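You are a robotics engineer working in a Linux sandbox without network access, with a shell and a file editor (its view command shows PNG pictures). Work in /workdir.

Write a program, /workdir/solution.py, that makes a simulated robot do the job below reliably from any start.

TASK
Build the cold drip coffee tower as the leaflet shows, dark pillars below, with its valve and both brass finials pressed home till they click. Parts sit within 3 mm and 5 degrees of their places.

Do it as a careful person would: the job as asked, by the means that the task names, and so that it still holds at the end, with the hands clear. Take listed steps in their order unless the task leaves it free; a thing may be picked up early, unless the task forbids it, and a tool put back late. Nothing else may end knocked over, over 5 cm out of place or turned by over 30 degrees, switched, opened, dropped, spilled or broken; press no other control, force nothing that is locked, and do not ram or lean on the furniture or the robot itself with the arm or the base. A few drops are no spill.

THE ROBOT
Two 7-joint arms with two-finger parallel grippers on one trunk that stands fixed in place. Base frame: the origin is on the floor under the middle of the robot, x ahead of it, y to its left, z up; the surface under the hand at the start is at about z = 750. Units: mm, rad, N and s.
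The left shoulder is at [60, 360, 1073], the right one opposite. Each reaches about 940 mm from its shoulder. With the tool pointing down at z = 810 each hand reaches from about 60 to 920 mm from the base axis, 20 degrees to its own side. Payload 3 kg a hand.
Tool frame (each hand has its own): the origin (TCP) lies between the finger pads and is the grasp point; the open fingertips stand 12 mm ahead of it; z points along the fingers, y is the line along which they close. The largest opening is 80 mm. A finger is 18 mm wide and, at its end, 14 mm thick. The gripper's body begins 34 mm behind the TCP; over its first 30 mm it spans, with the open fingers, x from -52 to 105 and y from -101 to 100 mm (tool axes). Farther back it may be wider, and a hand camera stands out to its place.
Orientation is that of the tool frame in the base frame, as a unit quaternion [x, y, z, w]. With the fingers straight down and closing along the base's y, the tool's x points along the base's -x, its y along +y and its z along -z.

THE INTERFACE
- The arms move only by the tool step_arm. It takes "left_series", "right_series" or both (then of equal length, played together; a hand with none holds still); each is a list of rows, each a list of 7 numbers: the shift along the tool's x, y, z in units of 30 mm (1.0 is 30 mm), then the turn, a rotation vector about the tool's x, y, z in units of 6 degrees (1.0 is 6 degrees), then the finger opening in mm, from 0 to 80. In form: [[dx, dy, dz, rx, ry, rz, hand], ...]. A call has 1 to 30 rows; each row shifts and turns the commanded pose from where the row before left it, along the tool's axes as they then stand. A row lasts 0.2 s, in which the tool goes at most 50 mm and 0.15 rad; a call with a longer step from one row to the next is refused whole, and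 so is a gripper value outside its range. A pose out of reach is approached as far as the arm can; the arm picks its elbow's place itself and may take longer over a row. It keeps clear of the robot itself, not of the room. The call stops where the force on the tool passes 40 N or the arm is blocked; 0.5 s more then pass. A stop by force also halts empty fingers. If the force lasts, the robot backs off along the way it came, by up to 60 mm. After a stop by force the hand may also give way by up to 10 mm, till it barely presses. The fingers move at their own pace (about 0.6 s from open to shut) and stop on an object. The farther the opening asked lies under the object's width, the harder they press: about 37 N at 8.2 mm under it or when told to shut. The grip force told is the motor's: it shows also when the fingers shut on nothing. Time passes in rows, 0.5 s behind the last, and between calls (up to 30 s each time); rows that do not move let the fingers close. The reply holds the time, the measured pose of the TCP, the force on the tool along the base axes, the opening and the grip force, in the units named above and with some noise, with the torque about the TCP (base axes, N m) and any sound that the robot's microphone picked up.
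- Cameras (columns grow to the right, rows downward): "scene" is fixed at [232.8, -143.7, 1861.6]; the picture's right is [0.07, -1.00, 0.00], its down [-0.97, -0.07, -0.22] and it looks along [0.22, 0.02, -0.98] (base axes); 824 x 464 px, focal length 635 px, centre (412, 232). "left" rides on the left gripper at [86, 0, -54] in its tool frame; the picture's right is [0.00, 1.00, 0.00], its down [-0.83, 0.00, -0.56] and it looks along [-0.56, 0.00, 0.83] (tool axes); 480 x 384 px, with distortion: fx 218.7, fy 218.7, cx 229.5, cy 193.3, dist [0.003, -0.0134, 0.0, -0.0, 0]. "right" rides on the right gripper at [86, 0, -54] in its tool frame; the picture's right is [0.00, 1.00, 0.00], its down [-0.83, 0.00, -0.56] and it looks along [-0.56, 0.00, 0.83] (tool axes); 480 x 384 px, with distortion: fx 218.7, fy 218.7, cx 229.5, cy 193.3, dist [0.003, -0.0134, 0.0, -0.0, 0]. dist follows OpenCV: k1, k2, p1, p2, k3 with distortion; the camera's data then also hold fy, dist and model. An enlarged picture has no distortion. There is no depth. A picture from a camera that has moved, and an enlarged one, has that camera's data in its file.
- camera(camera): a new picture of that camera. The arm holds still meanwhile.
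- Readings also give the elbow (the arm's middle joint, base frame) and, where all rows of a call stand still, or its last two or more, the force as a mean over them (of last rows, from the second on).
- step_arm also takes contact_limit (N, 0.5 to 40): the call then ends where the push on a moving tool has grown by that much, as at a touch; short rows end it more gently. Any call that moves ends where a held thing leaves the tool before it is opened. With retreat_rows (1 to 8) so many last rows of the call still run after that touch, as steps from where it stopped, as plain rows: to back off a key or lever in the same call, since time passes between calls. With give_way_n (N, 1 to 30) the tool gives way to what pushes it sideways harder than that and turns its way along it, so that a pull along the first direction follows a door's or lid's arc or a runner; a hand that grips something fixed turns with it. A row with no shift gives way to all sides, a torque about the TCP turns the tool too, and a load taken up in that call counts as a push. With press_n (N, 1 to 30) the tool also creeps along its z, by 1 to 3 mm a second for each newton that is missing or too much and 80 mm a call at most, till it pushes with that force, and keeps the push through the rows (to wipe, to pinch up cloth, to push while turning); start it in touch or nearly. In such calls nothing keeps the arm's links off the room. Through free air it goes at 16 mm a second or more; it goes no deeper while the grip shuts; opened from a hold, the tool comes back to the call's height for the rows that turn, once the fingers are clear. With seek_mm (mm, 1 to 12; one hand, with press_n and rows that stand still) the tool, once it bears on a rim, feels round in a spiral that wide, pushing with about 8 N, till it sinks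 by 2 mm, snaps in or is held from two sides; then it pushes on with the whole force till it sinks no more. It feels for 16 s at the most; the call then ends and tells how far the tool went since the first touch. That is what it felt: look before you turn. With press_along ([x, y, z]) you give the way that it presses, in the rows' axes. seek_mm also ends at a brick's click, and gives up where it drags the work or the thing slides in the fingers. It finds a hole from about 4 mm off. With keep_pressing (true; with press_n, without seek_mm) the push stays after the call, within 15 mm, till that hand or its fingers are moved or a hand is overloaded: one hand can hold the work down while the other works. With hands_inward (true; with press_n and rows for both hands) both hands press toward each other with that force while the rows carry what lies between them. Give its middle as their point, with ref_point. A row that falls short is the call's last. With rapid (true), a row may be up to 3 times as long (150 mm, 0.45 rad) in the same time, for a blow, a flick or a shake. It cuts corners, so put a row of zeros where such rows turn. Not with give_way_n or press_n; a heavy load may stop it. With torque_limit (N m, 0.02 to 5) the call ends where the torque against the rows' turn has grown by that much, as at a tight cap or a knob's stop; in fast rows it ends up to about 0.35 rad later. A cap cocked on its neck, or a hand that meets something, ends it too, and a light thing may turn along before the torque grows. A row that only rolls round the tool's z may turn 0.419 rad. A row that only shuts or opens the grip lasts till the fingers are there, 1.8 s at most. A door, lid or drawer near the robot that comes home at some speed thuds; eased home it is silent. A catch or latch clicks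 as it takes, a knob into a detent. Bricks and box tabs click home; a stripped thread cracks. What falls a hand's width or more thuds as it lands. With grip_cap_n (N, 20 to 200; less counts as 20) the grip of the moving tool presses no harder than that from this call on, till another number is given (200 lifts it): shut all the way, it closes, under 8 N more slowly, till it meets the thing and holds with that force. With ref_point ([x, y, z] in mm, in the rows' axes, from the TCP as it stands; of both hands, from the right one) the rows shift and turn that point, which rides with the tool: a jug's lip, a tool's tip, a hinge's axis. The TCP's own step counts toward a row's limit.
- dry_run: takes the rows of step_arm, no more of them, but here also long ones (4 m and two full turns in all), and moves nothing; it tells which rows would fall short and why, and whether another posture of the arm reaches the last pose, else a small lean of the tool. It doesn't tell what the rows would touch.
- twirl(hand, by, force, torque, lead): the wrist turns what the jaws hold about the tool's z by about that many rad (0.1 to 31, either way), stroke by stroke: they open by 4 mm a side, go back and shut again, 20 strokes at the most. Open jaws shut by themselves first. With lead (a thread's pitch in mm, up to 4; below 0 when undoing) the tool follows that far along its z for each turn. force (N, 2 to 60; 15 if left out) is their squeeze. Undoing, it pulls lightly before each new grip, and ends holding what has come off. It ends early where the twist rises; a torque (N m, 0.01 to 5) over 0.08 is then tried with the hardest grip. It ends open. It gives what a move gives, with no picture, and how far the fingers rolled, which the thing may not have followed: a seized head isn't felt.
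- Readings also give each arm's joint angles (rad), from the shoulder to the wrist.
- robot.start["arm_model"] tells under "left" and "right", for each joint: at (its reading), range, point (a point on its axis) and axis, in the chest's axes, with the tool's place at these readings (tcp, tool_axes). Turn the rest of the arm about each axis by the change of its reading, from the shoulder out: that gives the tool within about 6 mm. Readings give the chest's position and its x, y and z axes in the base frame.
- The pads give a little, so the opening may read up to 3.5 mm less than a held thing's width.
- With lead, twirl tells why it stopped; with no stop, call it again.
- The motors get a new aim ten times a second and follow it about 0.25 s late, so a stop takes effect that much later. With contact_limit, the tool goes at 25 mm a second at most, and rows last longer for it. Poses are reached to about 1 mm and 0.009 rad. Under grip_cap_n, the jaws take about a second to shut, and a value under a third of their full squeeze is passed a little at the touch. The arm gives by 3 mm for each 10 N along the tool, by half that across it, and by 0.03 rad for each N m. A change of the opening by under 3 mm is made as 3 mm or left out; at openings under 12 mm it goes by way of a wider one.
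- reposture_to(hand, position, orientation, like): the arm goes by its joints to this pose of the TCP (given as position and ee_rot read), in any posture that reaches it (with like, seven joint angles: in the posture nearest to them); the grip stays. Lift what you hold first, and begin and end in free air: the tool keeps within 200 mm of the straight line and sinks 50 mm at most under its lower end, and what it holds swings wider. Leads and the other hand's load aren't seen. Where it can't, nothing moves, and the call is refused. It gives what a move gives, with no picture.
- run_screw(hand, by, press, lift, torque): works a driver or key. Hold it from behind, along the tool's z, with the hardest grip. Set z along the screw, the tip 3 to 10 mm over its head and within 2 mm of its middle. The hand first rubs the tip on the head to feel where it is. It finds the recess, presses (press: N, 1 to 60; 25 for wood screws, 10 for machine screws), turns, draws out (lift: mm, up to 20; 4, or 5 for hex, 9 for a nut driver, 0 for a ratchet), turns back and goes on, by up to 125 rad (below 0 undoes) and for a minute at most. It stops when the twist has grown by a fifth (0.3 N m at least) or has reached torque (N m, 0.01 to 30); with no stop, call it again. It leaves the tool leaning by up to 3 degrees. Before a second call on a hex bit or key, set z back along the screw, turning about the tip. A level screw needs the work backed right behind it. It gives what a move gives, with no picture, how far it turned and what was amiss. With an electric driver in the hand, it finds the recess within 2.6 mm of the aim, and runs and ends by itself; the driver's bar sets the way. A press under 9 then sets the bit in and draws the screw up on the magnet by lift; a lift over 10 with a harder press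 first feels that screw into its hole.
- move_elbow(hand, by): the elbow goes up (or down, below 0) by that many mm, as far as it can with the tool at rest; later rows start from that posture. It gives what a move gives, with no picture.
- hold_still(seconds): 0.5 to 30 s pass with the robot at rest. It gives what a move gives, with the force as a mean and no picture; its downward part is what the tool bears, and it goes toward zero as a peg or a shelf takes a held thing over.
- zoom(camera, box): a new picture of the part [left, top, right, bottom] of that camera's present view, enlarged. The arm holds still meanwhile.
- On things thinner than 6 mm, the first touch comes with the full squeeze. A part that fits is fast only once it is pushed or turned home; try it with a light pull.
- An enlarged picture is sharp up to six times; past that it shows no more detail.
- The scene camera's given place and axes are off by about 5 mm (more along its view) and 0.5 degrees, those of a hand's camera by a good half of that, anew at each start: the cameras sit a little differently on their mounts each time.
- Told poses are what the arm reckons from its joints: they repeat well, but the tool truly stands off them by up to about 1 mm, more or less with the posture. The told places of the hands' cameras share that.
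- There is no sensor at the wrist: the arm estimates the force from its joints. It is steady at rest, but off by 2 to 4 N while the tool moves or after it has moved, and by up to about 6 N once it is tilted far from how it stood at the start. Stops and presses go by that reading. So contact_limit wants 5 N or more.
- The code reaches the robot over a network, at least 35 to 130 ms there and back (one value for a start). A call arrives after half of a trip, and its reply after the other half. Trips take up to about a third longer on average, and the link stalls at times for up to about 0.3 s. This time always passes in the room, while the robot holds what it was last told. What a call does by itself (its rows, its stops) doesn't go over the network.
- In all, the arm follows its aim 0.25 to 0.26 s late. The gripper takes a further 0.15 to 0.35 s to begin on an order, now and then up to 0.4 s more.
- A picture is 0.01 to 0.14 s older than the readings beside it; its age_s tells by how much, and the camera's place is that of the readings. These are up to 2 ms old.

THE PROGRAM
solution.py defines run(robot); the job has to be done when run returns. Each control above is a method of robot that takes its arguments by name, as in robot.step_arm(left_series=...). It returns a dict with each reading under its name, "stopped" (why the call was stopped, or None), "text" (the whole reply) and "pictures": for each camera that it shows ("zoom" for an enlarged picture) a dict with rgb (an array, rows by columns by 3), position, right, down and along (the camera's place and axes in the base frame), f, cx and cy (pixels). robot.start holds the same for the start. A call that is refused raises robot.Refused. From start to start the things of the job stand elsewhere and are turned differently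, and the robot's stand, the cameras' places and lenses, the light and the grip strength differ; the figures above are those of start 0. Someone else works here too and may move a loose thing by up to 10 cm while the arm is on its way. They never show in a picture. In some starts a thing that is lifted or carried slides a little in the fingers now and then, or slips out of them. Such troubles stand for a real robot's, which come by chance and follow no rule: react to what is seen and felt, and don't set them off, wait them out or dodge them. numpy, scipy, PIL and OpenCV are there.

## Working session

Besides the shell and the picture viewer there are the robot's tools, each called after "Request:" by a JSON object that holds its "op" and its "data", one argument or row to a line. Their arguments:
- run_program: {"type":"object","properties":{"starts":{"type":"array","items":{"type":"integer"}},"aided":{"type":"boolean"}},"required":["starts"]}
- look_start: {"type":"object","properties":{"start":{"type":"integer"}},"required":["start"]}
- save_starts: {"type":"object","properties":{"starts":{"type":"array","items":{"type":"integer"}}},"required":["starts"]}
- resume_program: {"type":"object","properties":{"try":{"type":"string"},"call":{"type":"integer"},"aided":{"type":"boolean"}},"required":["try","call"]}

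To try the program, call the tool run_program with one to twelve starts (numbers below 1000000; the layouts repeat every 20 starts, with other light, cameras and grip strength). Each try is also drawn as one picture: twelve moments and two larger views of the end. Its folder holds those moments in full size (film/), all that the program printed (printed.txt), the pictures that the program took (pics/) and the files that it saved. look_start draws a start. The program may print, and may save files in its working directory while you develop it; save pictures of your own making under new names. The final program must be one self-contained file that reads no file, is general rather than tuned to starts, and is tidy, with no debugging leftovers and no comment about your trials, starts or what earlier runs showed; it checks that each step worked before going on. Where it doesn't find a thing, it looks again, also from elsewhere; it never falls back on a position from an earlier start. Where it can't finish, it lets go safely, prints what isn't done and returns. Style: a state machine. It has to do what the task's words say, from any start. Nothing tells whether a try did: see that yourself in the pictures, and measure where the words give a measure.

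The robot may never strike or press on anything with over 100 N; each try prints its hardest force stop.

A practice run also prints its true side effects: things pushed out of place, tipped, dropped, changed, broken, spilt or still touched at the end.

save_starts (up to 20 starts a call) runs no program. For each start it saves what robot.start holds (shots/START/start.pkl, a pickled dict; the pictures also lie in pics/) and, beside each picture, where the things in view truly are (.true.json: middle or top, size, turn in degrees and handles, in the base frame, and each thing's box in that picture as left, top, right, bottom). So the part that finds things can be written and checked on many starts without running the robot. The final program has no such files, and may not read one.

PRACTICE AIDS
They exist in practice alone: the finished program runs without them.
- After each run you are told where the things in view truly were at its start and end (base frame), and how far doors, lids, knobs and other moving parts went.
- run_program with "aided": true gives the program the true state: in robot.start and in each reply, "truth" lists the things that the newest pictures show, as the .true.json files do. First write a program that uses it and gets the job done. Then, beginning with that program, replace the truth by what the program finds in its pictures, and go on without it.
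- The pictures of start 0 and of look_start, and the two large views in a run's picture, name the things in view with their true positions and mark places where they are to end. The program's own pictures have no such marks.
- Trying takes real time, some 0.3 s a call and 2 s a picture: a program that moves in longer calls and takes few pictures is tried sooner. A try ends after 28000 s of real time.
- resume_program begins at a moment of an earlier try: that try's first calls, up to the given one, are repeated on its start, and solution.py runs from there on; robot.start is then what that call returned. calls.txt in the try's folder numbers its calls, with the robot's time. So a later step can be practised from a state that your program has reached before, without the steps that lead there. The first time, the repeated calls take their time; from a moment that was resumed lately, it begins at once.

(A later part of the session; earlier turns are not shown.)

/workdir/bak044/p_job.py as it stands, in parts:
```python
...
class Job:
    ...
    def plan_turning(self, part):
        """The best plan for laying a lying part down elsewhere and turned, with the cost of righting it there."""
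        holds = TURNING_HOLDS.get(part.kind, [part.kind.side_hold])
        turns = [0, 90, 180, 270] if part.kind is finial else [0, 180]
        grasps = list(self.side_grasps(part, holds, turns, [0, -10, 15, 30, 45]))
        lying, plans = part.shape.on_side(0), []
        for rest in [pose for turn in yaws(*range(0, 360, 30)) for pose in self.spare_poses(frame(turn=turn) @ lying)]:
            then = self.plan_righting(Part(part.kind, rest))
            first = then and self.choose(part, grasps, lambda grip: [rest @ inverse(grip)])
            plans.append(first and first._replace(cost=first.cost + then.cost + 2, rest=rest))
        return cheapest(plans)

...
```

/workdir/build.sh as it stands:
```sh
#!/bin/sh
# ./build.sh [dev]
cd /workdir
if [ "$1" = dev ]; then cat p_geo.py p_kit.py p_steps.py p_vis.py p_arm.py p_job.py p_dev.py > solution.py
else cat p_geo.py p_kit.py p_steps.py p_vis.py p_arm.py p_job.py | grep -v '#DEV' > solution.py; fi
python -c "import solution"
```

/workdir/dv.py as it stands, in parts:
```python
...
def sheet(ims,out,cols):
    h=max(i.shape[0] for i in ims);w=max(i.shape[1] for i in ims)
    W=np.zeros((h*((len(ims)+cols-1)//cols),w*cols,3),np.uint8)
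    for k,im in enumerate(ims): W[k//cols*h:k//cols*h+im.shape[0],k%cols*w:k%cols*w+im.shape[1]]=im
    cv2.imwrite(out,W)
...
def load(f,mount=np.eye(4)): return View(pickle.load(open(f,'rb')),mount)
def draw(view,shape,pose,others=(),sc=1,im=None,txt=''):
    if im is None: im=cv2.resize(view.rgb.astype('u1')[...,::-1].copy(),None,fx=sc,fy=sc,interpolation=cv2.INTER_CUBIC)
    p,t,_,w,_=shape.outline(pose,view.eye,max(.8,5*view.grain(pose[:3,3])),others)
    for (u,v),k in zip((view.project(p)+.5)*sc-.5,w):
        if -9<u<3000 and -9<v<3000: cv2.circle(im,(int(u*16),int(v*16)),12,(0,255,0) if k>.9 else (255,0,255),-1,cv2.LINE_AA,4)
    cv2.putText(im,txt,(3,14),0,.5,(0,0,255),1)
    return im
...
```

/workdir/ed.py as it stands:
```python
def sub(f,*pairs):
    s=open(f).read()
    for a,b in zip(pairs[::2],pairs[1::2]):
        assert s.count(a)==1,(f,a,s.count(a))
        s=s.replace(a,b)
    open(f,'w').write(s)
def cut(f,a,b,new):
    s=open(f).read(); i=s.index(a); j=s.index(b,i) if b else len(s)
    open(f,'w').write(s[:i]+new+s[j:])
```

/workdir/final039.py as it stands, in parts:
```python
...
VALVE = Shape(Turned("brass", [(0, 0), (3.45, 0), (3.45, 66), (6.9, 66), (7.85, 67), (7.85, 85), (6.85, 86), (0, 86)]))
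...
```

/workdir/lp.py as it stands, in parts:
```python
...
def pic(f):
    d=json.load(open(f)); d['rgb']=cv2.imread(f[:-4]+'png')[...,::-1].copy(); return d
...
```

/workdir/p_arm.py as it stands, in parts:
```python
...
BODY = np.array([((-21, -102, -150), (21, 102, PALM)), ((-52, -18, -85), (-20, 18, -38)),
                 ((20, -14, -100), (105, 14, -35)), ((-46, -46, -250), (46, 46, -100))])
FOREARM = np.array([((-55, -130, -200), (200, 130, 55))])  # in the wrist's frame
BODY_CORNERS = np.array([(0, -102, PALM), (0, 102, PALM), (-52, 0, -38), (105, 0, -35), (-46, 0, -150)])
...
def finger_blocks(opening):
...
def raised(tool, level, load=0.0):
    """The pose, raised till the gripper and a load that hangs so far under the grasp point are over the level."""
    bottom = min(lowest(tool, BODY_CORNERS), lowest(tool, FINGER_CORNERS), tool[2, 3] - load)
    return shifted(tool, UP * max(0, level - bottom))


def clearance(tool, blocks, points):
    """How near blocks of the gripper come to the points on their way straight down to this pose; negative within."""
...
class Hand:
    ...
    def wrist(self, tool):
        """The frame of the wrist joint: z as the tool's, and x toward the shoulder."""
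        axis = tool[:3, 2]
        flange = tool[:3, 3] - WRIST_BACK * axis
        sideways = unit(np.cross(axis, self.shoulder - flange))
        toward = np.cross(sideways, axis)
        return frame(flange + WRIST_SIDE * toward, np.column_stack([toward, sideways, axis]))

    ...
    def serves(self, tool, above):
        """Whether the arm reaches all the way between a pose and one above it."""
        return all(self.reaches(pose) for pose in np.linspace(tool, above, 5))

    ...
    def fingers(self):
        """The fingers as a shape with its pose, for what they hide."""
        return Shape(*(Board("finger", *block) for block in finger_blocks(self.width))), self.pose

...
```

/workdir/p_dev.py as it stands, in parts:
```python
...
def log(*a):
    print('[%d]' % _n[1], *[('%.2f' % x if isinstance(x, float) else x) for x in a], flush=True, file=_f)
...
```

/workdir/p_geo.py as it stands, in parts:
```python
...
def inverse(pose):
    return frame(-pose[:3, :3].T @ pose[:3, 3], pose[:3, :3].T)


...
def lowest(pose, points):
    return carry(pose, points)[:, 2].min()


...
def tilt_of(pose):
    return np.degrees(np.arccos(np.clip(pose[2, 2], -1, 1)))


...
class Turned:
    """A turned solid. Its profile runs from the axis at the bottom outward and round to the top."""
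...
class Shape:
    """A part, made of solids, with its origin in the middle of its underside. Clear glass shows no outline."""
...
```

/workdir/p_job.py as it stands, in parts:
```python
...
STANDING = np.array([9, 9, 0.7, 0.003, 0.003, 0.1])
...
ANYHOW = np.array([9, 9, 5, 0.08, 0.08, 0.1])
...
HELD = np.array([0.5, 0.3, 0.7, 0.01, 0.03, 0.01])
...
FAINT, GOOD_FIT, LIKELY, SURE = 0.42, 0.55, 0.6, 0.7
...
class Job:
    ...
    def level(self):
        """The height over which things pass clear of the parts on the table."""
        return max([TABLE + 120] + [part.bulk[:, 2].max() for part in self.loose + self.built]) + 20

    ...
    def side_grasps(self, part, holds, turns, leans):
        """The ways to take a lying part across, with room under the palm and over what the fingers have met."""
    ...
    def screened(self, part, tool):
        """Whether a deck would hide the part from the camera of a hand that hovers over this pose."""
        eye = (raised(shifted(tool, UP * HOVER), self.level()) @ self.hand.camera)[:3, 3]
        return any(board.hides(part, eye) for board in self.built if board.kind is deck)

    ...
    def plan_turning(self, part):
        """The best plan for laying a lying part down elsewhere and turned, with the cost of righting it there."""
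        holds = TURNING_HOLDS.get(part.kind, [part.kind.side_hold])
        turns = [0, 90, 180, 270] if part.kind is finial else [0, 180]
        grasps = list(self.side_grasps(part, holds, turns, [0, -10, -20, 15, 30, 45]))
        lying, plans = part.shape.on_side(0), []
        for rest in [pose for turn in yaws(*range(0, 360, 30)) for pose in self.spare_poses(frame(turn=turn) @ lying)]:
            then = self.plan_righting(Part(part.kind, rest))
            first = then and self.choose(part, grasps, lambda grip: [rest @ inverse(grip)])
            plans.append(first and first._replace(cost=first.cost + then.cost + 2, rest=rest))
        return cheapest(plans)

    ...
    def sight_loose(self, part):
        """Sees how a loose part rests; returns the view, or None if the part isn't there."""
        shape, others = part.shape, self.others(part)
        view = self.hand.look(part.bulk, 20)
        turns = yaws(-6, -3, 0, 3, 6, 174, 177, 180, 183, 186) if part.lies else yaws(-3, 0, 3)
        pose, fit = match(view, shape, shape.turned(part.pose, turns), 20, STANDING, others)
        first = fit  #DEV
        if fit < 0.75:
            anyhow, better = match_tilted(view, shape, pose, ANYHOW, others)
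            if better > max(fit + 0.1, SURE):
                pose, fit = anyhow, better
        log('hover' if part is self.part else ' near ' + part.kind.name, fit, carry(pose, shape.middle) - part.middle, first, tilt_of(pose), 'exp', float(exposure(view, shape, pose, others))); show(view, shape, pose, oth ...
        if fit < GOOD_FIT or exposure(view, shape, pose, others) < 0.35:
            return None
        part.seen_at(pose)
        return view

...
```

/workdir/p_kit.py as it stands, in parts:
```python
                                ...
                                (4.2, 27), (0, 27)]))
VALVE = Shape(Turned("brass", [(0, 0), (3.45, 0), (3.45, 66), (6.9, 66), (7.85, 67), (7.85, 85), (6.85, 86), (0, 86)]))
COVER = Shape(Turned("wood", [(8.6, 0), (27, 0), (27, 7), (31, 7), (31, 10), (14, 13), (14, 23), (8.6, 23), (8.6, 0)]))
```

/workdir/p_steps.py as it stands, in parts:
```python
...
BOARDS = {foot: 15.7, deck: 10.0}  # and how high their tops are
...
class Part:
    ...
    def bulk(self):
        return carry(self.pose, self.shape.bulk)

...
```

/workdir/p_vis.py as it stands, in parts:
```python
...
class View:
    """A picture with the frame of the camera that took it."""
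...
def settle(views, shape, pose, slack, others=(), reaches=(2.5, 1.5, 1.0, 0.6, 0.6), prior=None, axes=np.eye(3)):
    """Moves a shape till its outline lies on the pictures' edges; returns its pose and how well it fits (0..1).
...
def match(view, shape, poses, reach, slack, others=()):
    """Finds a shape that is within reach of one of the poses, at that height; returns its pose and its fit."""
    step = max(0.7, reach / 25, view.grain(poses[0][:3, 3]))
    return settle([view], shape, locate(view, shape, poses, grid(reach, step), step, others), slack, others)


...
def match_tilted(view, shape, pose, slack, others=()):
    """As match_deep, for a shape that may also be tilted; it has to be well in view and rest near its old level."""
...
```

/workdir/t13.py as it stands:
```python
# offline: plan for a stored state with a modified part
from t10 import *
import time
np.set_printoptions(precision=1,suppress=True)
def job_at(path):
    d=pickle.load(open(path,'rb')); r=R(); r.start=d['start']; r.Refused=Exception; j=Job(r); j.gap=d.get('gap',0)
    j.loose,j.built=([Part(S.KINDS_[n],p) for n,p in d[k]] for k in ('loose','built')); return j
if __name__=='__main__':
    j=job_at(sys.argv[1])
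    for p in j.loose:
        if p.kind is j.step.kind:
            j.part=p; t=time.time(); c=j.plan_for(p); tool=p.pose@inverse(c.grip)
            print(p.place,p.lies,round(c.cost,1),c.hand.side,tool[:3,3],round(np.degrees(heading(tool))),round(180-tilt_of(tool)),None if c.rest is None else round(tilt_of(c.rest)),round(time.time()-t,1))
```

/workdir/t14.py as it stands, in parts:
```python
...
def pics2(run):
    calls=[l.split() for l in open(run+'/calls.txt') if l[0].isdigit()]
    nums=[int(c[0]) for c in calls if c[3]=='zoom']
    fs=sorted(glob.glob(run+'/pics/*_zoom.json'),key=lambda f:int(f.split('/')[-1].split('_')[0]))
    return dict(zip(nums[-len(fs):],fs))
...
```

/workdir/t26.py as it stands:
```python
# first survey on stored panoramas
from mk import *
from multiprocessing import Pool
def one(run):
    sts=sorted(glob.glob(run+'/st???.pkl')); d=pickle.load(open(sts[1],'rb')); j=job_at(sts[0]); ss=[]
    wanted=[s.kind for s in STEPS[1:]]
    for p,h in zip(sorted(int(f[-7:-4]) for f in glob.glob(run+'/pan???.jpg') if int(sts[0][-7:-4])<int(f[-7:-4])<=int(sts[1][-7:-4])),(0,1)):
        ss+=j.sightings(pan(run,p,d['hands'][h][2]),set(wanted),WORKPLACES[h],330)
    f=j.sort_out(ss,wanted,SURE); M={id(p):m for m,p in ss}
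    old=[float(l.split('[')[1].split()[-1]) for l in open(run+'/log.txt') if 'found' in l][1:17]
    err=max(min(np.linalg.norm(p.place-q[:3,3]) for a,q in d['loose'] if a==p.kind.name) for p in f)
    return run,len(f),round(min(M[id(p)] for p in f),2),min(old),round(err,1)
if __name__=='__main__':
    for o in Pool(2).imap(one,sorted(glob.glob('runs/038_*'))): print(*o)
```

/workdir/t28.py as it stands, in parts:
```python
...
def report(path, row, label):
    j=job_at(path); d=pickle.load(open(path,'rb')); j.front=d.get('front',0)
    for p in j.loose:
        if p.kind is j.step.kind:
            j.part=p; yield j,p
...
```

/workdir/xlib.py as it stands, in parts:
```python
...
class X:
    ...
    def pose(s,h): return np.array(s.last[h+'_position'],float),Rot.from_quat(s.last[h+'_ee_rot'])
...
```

View /workdir/v/a.png

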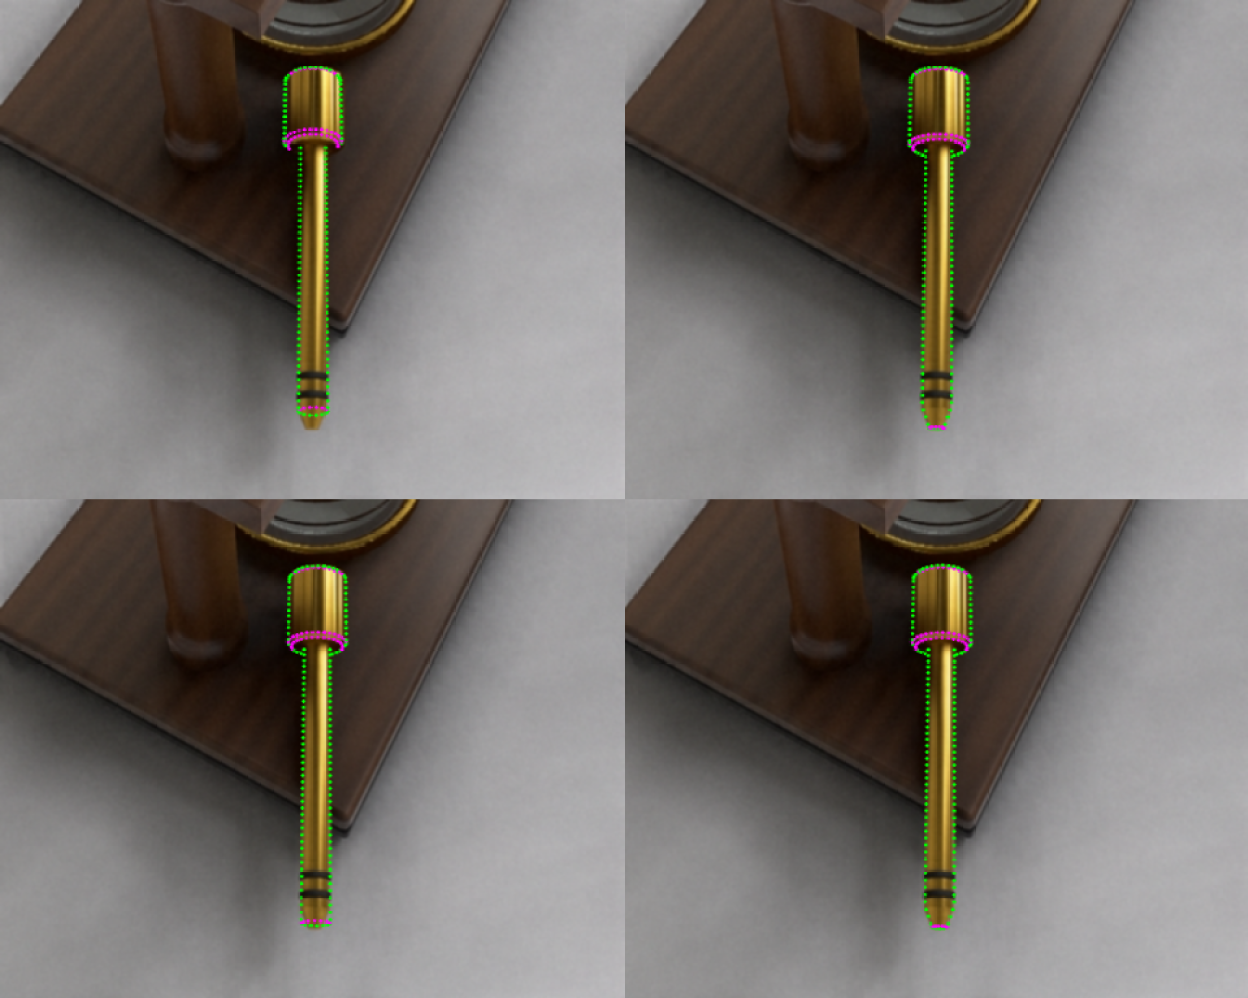

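```bash
cd /workdir && cat > t31.py <<'EOF'
from t14 import *
import re,os
NEW=Shape(Turned("brass", [(0, 0), (1.7, 0), (3.45, 4.5), (3.45, 66), (6.9, 66), (7.85, 67), (7.85, 85), (6.85, 86), (0, 86)]))
ims=[]
for run in ['runs/046_start308','runs/042_start301']+sorted(glob.glob('runs/038_*'))[:5]:
    L=open(run+'/log.txt').read().split('\n'); i=[i for i,l in enumerate(L) if '== valve' in l]
    if not i: continue
    i=i[-1]; num=lambda l:int(re.match(r'\[(\d+)',l).group(1)); side=int('right' in L[i])
    st=max(f for f in glob.glob(run+'/st???.pkl') if int(f[-7:-4])<=num(L[i])); j=job_at(st); d=pickle.load(open(st,'rb')); P=pics2(run)
    p=[q for q in j.loose if q.kind is valve][0]; mount=d['hands'][side][2]; cam=j.hands[side].camera
    nh=[num(l) for l in L[i:] if 'hover' in l][0]; nl=[num(l) for l in L[i:] if ' low' in l][0]; nk=[num(l) for l in L[i:] if 'held' in l][0]
    vh,vl,vk=(View(pic(P[n]),mount) for n in (nh,nl,nk)); out=run
    for sh in (VALVE,NEW):
        a,f=match(vh,sh,[p.pose],20,STANDING)
        if f<.75: a,f=match_tilted(vh,sh,a,ANYHOW)
        b,g=settle([vl],sh,a,STANDING); tl,tk=(v.told@inverse(cam) for v in (vl,vk))
        j.hands[side].pose=tk; j.hands[side].width=15; fing=[j.hands[side].fingers()]
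        c,h=settle([vk],sh,tk@inverse(tl)@b,HELD,fing,axes=tk[:3,:3]); out+=f'\n   {f:.2f} {a[:3,3]} {g:.2f} held {h:.2f} {c[:3,3]}'
        if len(ims)<4: ims.append(draw(vk,sh,c,fing))
    print(out)
sheet(ims,2,sc=1.2)
EOF
python t31.py
```

```text
runs/046_start308
   0.93 [327.76 265.73 753.64] 0.88 held 0.96 [508.28  -1.37 984.68]
   0.92 [327.7  265.75 753.67] 0.94 held 0.97 [507.41  -1.38 983.71]
runs/042_start301
   0.89 [330.1  162.71 754.02] 0.88 held 0.96 [ 511.74 -104.99  983.81]
   0.95 [330.44 162.7  753.82] 0.88 held 0.98 [ 510.92 -105.    983.38]
runs/038_start80
   0.88 [424.26 235.26 753.52] 0.89 held 0.96 [611.81 -45.73 982.39]
   0.94 [424.7  235.28 753.25] 0.89 held 0.99 [611.13 -45.73 982.07]
runs/038_start81
   0.88 [328.19 165.85 753.6 ] 0.88 held 0.96 [ 512.49 -103.74  982.62]
   0.93 [328.74 165.82 753.28] 0.88 held 0.99 [ 512.45 -103.76  982.54]
runs/038_start82
   0.89 [466.07 291.16 754.65] 0.89 held 0.75 [650.34 -48.28 982.06]
   0.93 [465.97 291.15 754.72] 0.88 held 0.77 [651.02 -48.25 983.  ]
runs/038_start83
   0.94 [326.3  188.72 755.97] 0.92 held 0.96 [501.89 -45.32 982.26]
   0.97 [325.35 188.5  754.6 ] 0.94 held 0.97 [500.38 -45.36 981.55]
runs/038_start84
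   0.87 [314.55 170.75 754.04] 0.88 held 0.95 [500.34 -96.46 985.18]
   0.93 [315.02 170.73 753.73] 0.88 held 0.99 [500.06 -96.46 984.99]
```

```bash
cd /workdir && python - <<'EOF'
from ed import *
sub('p_kit.py','''VALVE = Shape(Turned("brass", [(0, 0), (3.45, 0), (3.45, 66), (6.9, 66), (7.85, 67), (7.85, 85), (6.85, 86), (0, 86)]))''',
'''VALVE = Shape(Turned("brass", [(0, 0), (1.7, 0), (3.45, 4.5), (3.45, 66), (6.9, 66), (7.85, 67), (7.85, 85),
                               (6.85, 86), (0, 86)]))''')
sub('p_job.py','if better > max(fit + 0.1, SURE):','if better > max(fit + 0.1, LIKELY if part.lies else SURE):')
EOF
./build.sh dev; (timeout 550 python t10.py > v/new.txt 2>&1; diff v/old.txt v/new.txt | head -30)
```

```text
(no output)
```

Request:
{"op": "resume_program", "data": {
  "try": "041_start311",
  "call": 595,
  "aided": true
}}

```text
start 311: the program ran to its end; ended at 2043 s after 273 calls; force stops 0; side effects: none; picture: runs/047_start311/film.png
truly, at the start (base frame, mm): drip tower foot middle [506.0, 96.0, 766.0], turned -89.0 degrees; tower deck middle [463.0, 478.0, 766.0], turned -90.0 degrees; tower deck middle [379.0, 478.0, 766.0], turned -90.0 degrees; long dark pillar middle [467.0, 362.0, 812.0], turned -90.0 degrees; long dark pillar middle [467.0, 298.0, 812.0], turned -90.0 degrees; short pale pillar middle [401.0, 362.0, 802.0], turned -90.0 degrees; short pale pillar middle [401.0, 298.0, 802.0], turned -90.0 degrees; white drip spreader middle [327.0, 302.0, 762.0], turned -90.0 degrees; glass carafe middle [436.0, -85.0, 786.0], turned -90.0 degrees; black drip catcher middle [332.0, -85.0, 762.0], turned -90.0 degrees; glass brew cylinder middle [437.0, -185.0, 782.0], turned -90.0 degrees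; steel coffee filter middle [333.0, -185.0, 778.0], turned -90.0 degrees; glass water tank middle [437.0, -289.0, 785.0], turned -90.0 degrees; wooden tank cover middle [333.0, -289.0, 765.0], turned -90.0 degrees; brass finial middle [313.0, 528.0, 767.0], turned -90.0 degrees; brass finial middle [313.0, 466.0, 767.0], turned -90.0 degrees
truly, at the end (base frame, mm): drip tower foot middle [506.0, 96.0, 766.0], turned -89.0 degrees; tower deck middle [507.0, 95.0, 863.0], turned -89.0 degrees; tower deck middle [507.0, 95.0, 945.0], turned -89.0 degrees; long dark pillar middle [507.0, 34.0, 824.0], turned -90.0 degrees; long dark pillar middle [506.0, 158.0, 824.0], turned -68.0 degrees; short pale pillar middle [508.0, 34.0, 916.0], turned -92.0 degrees; short pale pillar middle [506.0, 157.0, 916.0], turned -117.0 degrees; white drip spreader middle [507.0, 95.0, 920.0], turned -135.0 degrees; glass carafe middle [506.0, 96.0, 798.0], turned -90.0 degrees; black drip catcher middle [506.0, 96.0, 831.0], turned -138.0 degrees; glass brew cylinder middle [507.0, 95.0, 882.0], turned -93.0 degrees; steel coffee filter middle [507.0, 95.0, 894.0], turned -89.0 degrees; glass water tank middle [506.0, 95.0, 967.0], turned -87.0 degrees; wooden tank cover middle [333.0, -289.0, 765.0], turned -90.0 degrees; brass finial middle [508.0, 34.0, 963.0], turned -112.0 degrees; brass finial middle [506.0, 157.0, 963.0], turned -122.0 degrees
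Step 16: the valve is not to be taken as it rests.
Step 16: the valve seems to be out of reach.
Step 16: a move was stopped (stopped in row 15 (left hand): the force on the tool changed by as much as was asked; the commanded pose now lies on the row's line, as far along as the tool got).
Step 16: a move was stopped (stopped in row 6 (left hand): the force on the tool changed by as much as was asked; the commanded pose now lies on the row's line, as far along as the tool got).
Step 16: the valve seems to be out of reach.
Step 16: the valve seems to be out of reach.
Step 16: the valve seems to be out of reach.
Step 16: the valve seems to be out of reach.
Step 16: the valve seems to be out of reach.
Step 16: the valve seems to be out of reach.
Not done: valve, tank cover.
```

```bash
cd /workdir; cut -c1-170 runs/047*/log.txt | grep -v joints | head -40; cat > t32.py <<'EOF'
from t28 import *
import glob
for f in sorted(glob.glob('runs/047_start311/st???.pkl'))[:4]:
  for j,p in report(f,6,''):
    tower = np.concatenate([q.edges if q.kind in BOARDS else q.bulk[::2] for q in j.built]); tower=tower[tower[:,2]>768.7]
    print(f,p.place,tilt_of(p.pose),np.degrees(np.arctan2(p.pose[1,2],p.pose[0,2])))
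    for turn in (0,180):
      for lean in (0,-10,-20,-30,15,30,45):
        for c,tool in j.side_grasps(p,[12],[turn],[lean]):
            print('  ',turn,lean,[round(float(clearance(tool,[b],tower)),1) for b in BODY],round(float(clearance(tool,finger_blocks(25),tower)),1),[ (h.serves(tool,raised(tool,j.level(),79)),round(float(clearance(h.wrist(tool),FOREARM,tower)))) for h in j.hands],j.screened(p,tool),round(lowest(tool,BODY_CORNERS)))
  break
EOF
python t32.py
```

```text
[605]   found valve 0.75 [444.25 207.66 766.99]
[607] hover 0.66 [ 2.49 -0.78 -5.33] 0.55 82.96 exp 1.00
[607] SETBACK the valve is not to be taken as it rests
[608] SETBACK the valve seems to be out of reach
[618]   found valve 0.80 [442.29 201.75 775.55]
[620] hover 0.61 [-0.49  1.81 -0.68] 0.61 92.23 exp 1.00
[620] == valve left -61.22 112.23 -90.00 cost 77.97 [353.99 138.76 759.7 ]
[620] room valve [(73, 'valve')]
[622] SETBACK a move was stopped (stopped in row 15 (left hand): the force on the tool changed by as much as was asked; the commanded pose now lies on the row's line, as 
[625] hover 0.63 [-0.22  1.   -3.16] 0.50 83.20 exp 1.00
[625] == valve left -61.44 103.20 -90.00 cost 18.53 [353.99 137.5  766.09]
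[628] hover 0.67 [ 1.01 -1.73  0.56] 0.67 83.13 exp 1.00
[629] SETBACK a move was stopped (stopped in row 6 (left hand): the force on the tool changed by as much as was asked; the commanded pose now lies on the row's line, as f
[631] SETBACK the valve seems to be out of reach
[641]   found valve 0.72 [442.25 201.76 775.55]
[642] SETBACK the valve seems to be out of reach
[684]   found valve 0.81 [439.35 203.49 775.55]
[685] SETBACK the valve seems to be out of reach
[727]   found valve 0.69 [439.51 203.33 775.55]
[728] SETBACK the valve seems to be out of reach
[770]   found valve 0.61 [439.5  203.03 775.55]
[771] SETBACK the valve seems to be out of reach
[866]   found valve 0.66 [466.32 174.98 764.86]
[867] SETBACK the valve seems to be out of reach
runs/047_start311/st605.pkl [444.2 207.7 767. ] 79.8428299720915 -62.429546253393035
   0 0 [15.9, -10.2, 56.9, -9.1] 27.2 [(True, 69), (False, -44)] False 813
   0 -10 [23.5, -4.2, 62.7, 9.4] 26.0 [(True, 86), (False, -31)] False 796
   0 -20 [30.0, 5.1, 67.7, 27.9] 24.6 [(True, 97), (False, -10)] False 778
   0 15 [-16.4, -14.8, 29.7, -40.9] 18.0 [(True, 32), (False, -49)] False 804
   180 0 [15.9, 56.9, -13.9, -9.1] 27.2 [(False, 69), (True, -44)] True 813
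   180 -10 [-7.2, 41.8, -13.9, -35.5] 21.9 [(False, 45), (True, -41)] True 796
   180 -20 [-20.3, 22.9, -13.9, -44.7] 13.8 [(False, 17), (True, -51)] True 778
   180 15 [27.1, 66.1, -13.9, 18.4] 25.2 [(False, 92), (False, -19)] False 804
```

```bash
cd /workdir && python - <<'EOF'
from ed import *
sub('p_job.py','[0, -10, -20, 15, 30, 45]','[0, -10, 15, 30, 45]')
EOF
./build.sh dev; wc -l v/old.txt v/new.txt; (timeout 280 python t26.py 2>&1 | tail -22); ./build.sh; ls hook.py 2>&1; awk 'length>120' solution.py | wc -l; grep -n "DEV\|log(\|show(\|pickle\|open(\|truth" solution.py; python -m pyflakes solution.py 2>&1 | head; md5sum solution.py; mkdir -p bak048 && cp p_*.py solution.py bak048/; uptime
```

```text
  20 v/old.txt
  20 v/new.txt
  40 total
runs/038_start80 16 0.74 0.74 0.4
runs/038_start81 16 0.77 0.77 0.3
runs/038_start82 16 0.8 0.8 0.1
runs/038_start83 16 0.82 0.82 0.1
runs/038_start84 16 0.81 0.81 0.6
runs/038_start88 16 0.76 0.76 0.0
runs/038_start91 15 0.72 0.72 1.6
runs/038_start92 16 0.82 0.82 0.6
runs/038_start93 16 0.8 0.8 0.5
runs/038_start95 16 0.78 0.78 0.1
runs/038_start97 16 0.78 0.78 0.1
runs/038_start99 16 0.75 0.75 0.4
ls: cannot access 'hook.py': No such file or directory
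0
475:        red, green, blue = np.log(np.median(self.rgb[rows, columns], 0) + 8)
python3.13: No module named pyflakes
5efdea0a6a8f9f8fc7c3b42761a85101  solution.py
 21:11:10 up 19:28,  0 users,  load average: 2.07, 1.36, 0.95
```

```bash
cd /workdir && diff final039.py solution.py | grep -v '^---' | cut -c1-130 | head -260
```

```text
18a19
> TABLE = 750.0
322c323,324
< VALVE = Shape(Turned("brass", [(0, 0), (3.45, 0), (3.45, 66), (6.9, 66), (7.85, 67), (7.85, 85), (6.85, 86), (0, 86)]))
> VALVE = Shape(Turned("brass", [(0, 0), (1.7, 0), (3.45, 4.5), (3.45, 66), (6.9, 66), (7.85, 67), (7.85, 85),
>                                (6.85, 86), (0, 86)]))
362c364
< BOARDS = foot, deck
> BOARDS = {foot: 15.7, deck: 10.0}  # and how high their tops are
414a417,425
>     @property
>     def edges(self):
>         """Points along the edges that show from above."""
>         return self.shape.outline(self.pose, self.middle + 1000 * UP, 2)[0]
> 
>     def spans(self, other):
>         """Whether the other's middle is within this one, seen from above."""
>         return np.linalg.norm(self.bulk[:, :2] - other.middle[:2], axis=1).min() < 6
> 
416,418c427
<         """Whether one of the two stands within the other, seen from above."""
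<         gaps = [np.linalg.norm(a.bulk[:, :2] - b.middle[:2], axis=1).min() for a, b in ((self, other), (other, self))]
<         return min(gaps) < 6 or np.linalg.norm((self.middle - other.middle)[:2]) < 20
>         return self.spans(other) or other.spans(self) or np.linalg.norm((self.middle - other.middle)[:2]) < 20
618c627
<     """As match_deep, for a shape that may also be tilted; it has to be well in view and rest at the same level."""
>     """As match_deep, for a shape that may also be tilted; it has to be well in view and rest near its old level."""
621a631,634
>     def plausible(found):
>         level, was = lowest(found, shape.bulk), lowest(pose, shape.bulk)
>         return max(was - 11, TABLE - 2.5) < level < was + 11 and exposure(view, shape, found, others) > 0.6
> 
623,625c636
<         return max([(pose, 0.0)] + [(found, fit) for found, fit in matches if exposure(view, shape, found, others) > 0.6
<                                     and abs(lowest(found, shape.bulk) - lowest(pose, shape.bulk)) < 11],
<                    key=itemgetter(1))
>         return max([(pose, 0.0)] + [(found, fit) for found, fit in matches if plausible(found)], key=itemgetter(1))
659c670
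<     """How well the colour at this pose suits the shape (0..1)."""
>     """How well the colour at this pose, set against the table round it, suits the shape (0..1)."""
661c672,673
<     ground = circle(np.linalg.norm((bulk - middle)[:, :2], axis=1).max() + 10, bulk[:, 2].min(), 3, middle)[0]
>     on_tower = bulk[:, 2].min() > TABLE + 13
>     ground = circle(120 if on_tower else np.linalg.norm((bulk - middle)[:, :2], axis=1).max() + 10, TABLE, 3, middle)[0]
686c698,699
<             yield fit * likeness(view, shape, found), shifted(found, sight * (pose - found)[2, 3] / sight[2])
>             found = shifted(found, sight * (pose - found)[2, 3] / sight[2])
>             yield fit * likeness(view, shape, found), found
702a716
> FOREARM = np.array([((-55, -130, -200), (200, 130, 55))])  # in the wrist's frame
777a792,799
>     def wrist(self, tool):
>         """The frame of the wrist joint: z as the tool's, and x toward the shoulder."""
>         axis = tool[:3, 2]
>         flange = tool[:3, 3] - WRIST_BACK * axis
>         sideways = unit(np.cross(axis, self.shoulder - flange))
>         toward = np.cross(sideways, axis)
>         return frame(flange + WRIST_SIDE * toward, np.column_stack([toward, sideways, axis]))
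> 
780,782c802
<         flange = tool[:3, 3] - WRIST_BACK * tool[:3, 2]
<         toward = self.shoulder - flange
<         wrist = flange + WRIST_SIDE * unit(toward - (toward @ tool[:3, 2]) * tool[:3, 2])
>         flange, wrist = carry(tool, -WRIST_BACK * UP), self.wrist(tool)[:3, 3]
800a821,825
>     def spares(self, tool, opening, points):
>         """Whether gripper and forearm come straight down to this pose without meeting any of the points."""
>         return min(clearance(tool, [*BODY, *finger_blocks(opening)], points),
>                    clearance(self.wrist(tool), FOREARM, points)) > 2
> 
900c925,926
< TABLE = 750.0
> WORK_MARGIN, WORK_DEPTH = 60.0, 130.0  # the work area: so far before the nearest part, and so far behind the foot
> HOVER = 70.0  # how far over its grasp a hand waits and looks
906a933
> TURNING_HOLDS = {dark: (5, 32, 59, 86), pale: (5, 26, 46, 67), finial: (13.5,), valve: (12, 28, 44, 77)}
919c946
< MOST_SETBACKS, MOST_CARRIES = 20, 2
> MOST_SETBACKS, MOST_SEARCHES, MOST_TRIES = 20, 7, 2
929a957
>     DRAW_OUT = auto()
989c1017
<         self.lead = np.array([600.0, 0.0, TABLE])
>         self.lead, self.front = np.array([600.0, 0.0, TABLE]), 0.0
1034c1062
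<         return self.grip is not None and self.hand.width > self.hand.opening + 3
>         return self.grip is not None and self.hand.width > self.hand.opening + 2
1064,1065c1092,1093
<     def stances(self, kind):
<         """Sets of the poses in which a part may rest over the origin; one that was missed may have fallen over."""
>     def stances(self, kind, fallen):
>         """Sets of the poses in which a part may rest over the origin."""
1067c1095
<         if kind.side_hold and any(part.kind is kind for part in self.missed):
>         if fallen and kind.side_hold:
1070a1099,1114
>     def grounds(self, kind, fallen, spot, reach, cell):
>         """Where a part may rest round a spot: the table, as None, or a board of the tower, each with its cells."""
>         yield None, [place for place in grid(reach, cell) + spot if 210 < place[0] < 850]
>         for board in self.built:
>             if fallen and board.kind in BOARDS and np.linalg.norm((board.place - spot)[:2]) < reach + 90:
>                 yield board, grid(80, cell) + (*board.place[:2], board.place[2] + BOARDS[board.kind] - kind.rest)
> 
>     def possible(self, part, board, eye):
>         """Whether a part can rest so in the work area, on this board or on the table, and be seen from the eye."""
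>         if not self.built:
>             return True
>         base = self.built[0]
>         return (self.front < part.middle[0] < base.place[0] + WORK_DEPTH
>                 and (board.spans(part) if board else not base.spans(part))
>                 and not any(known.hides(part, eye) for known in self.loose + self.built))
> 
1072c1116
<         """What may be parts of these kinds round a spot, each with its merit."""
>         """What may be parts of these kinds round a spot, each with its merit. One that was missed may have fallen."""
1076,1078c1120,1122
<             cell = 160 if kind in BOARDS else 80
<             cells = [place for place in grid(reach, cell) + spot if 210 < place[0] < 850]
<             for stances in self.stances(kind):
>             cell, fallen = 160 if kind in BOARDS else 80, any(part.kind is kind for part in self.missed)
>             grounds = self.grounds(kind, fallen, spot, reach, cell)
>             for (board, cells), stances in product(grounds, self.stances(kind, fallen)):
1082c1126
<                     if not any(known.hides(part, view.eye) for known in self.loose + self.built):
>                     if self.possible(part, board, view.eye):
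1089c1133
<             if merit > least and part.kind in wanted and not any(map(part.clashes, found + self.loose + self.built)):
>             if merit > least and part.kind in wanted and not any(map(part.clashes, found + self.loose)):
1114c1158
<             spots = [(UP * kind.hold, yaw - yaw_of(part.pose)) for yaw in np.radians(np.arange(-90, 91, 15))]
>             spots = [(UP * kind.hold, yaw - yaw_of(part.pose)) for yaw in np.radians(np.arange(-180, 180, 15))]
1116c1160
<             for lean in np.radians([0, 10, 15, 20, 25, 30, 35, 40, -10]):
>             for lean in np.radians([0, 10, 15, 20, 25, 30, 35, 40, 50, -10]):
1131c1175
<             tool = shifted(tool, UP * max(0, max([bulk[:, 2].min(), *bumps]) + 2 - lowest(tool, FINGER_CORNERS)))
>             tool = shifted(tool, UP * max(0, max([TABLE, bulk[:, 2].min(), *bumps]) + 2 - lowest(tool, FINGER_CORNERS)))
1139a1184,1188
>     def screened(self, part, tool):
>         """Whether a deck would hide the part from the camera of a hand that hovers over this pose."""
>         eye = (raised(shifted(tool, UP * HOVER), self.level()) @ self.hand.camera)[:3, 3]
>         return any(board.hides(part, eye) for board in self.built if board.kind is deck)
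> 
1142a1192,1193
>         tower = np.concatenate([p.edges if p.kind in BOARDS else p.bulk[::2] for p in self.built])
>         tower = tower[tower[:, 2] > TABLE + BOARDS[foot] + 3]
1148,1149c1199,1202
<             hands = [hand for hand in self.hands if hand.serves(tool, raised(tool, level, part.kind.hold))]
<             if not hands:
>             hands = [hand for hand in self.hands if hand.serves(tool, raised(tool, level, part.kind.hold))
>                      and hand.spares(tool, part.kind.width + 9, tower)]
>             failed = [plan.hand for plan in self.failed if alike(plan.tool, tool)]
>             if not hands or len(failed) >= MOST_TRIES or self.screened(part, tool):
1156c1209
<                 total += sum(4 + 4 * (plan.hand is hand) for plan in self.failed if alike(plan.tool, tool))
>                 total += 4 * (len(failed) + failed.count(hand))
1188,1193c1241,1243
<         holds, turns = [part.kind.side_hold], [0, 180]
<         if part.kind in (dark, pale):
<             holds = np.linspace(5, part.kind.side_hold + 4, 4)
<         elif part.kind is finial:
<             holds, turns = [FINIAL.length / 2], [0, 90, 180, 270]
<         grasps = list(self.side_grasps(part, holds, turns, [0, 15, 30]))
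>         holds = TURNING_HOLDS.get(part.kind, [part.kind.side_hold])
>         turns = [0, 90, 180, 270] if part.kind is finial else [0, 180]
>         grasps = list(self.side_grasps(part, holds, turns, [0, -10, 15, 30, 45]))
1225c1275
<         return self.setback(what, State.SURVEY)
>         return self.setback(what, State.SURVEY if len(self.missed) <= MOST_SEARCHES else State.GIVE_UP)
1239c1289
<             if better > max(fit + 0.1, SURE):
>             if better > max(fit + 0.1, LIKELY if part.lies else SURE):
1252c1302
<         if fit < 0.72:
>         if fit < 0.9:
1324a1375
>             self.front = min(part.place[0] for part in self.loose) - WORK_MARGIN
1367,1368c1418
<             print(f"The {self.step.kind.name} is out of reach.")
<             return State.GIVE_UP
>             return self.lose(self.part, f"the {self.step.kind.name} seems to be out of reach")
1377c1427
<         hand.travel(raised(shifted(tool, UP * 70), self.level()), self.level())
>         hand.travel(raised(shifted(tool, UP * HOVER), self.level()), self.level())
1404c1454
<         hand.descend(shifted(part.pose @ ungrip, UP * 70), self.level())
>         hand.descend(shifted(part.pose @ ungrip, UP * HOVER), self.level())
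1435c1485
<         hand.grip(part.kind.width - 10)
>         hand.grip(0 if part.lies else part.kind.width - 10)
1441a1492,1499
>         sheltered = part.lies and cdist(part.bulk[:, :2], self.built[0].bulk[:, :2]).min() < 6
>         return State.DRAW_OUT if sheltered else State.CARRY
> 
>     def draw_out(self):
>         """Draws a part that lies partly on the foot out lengthwise, so that it can rise past the decks."""
>         hand, along = self.hand, unit(self.part.pose[:3, 2] * [1, 1, 0])
>         outward = along * np.sign(along @ (self.part.middle - self.built[0].place))
>         hand.move(shifted(hand.aim, UP * 14), shifted(hand.aim, UP * 14 + outward * 55), pace=4, contact_limit=8)
1447c1505
<         if self.carries > MOST_CARRIES:
>         if self.carries > MOST_TRIES:
```

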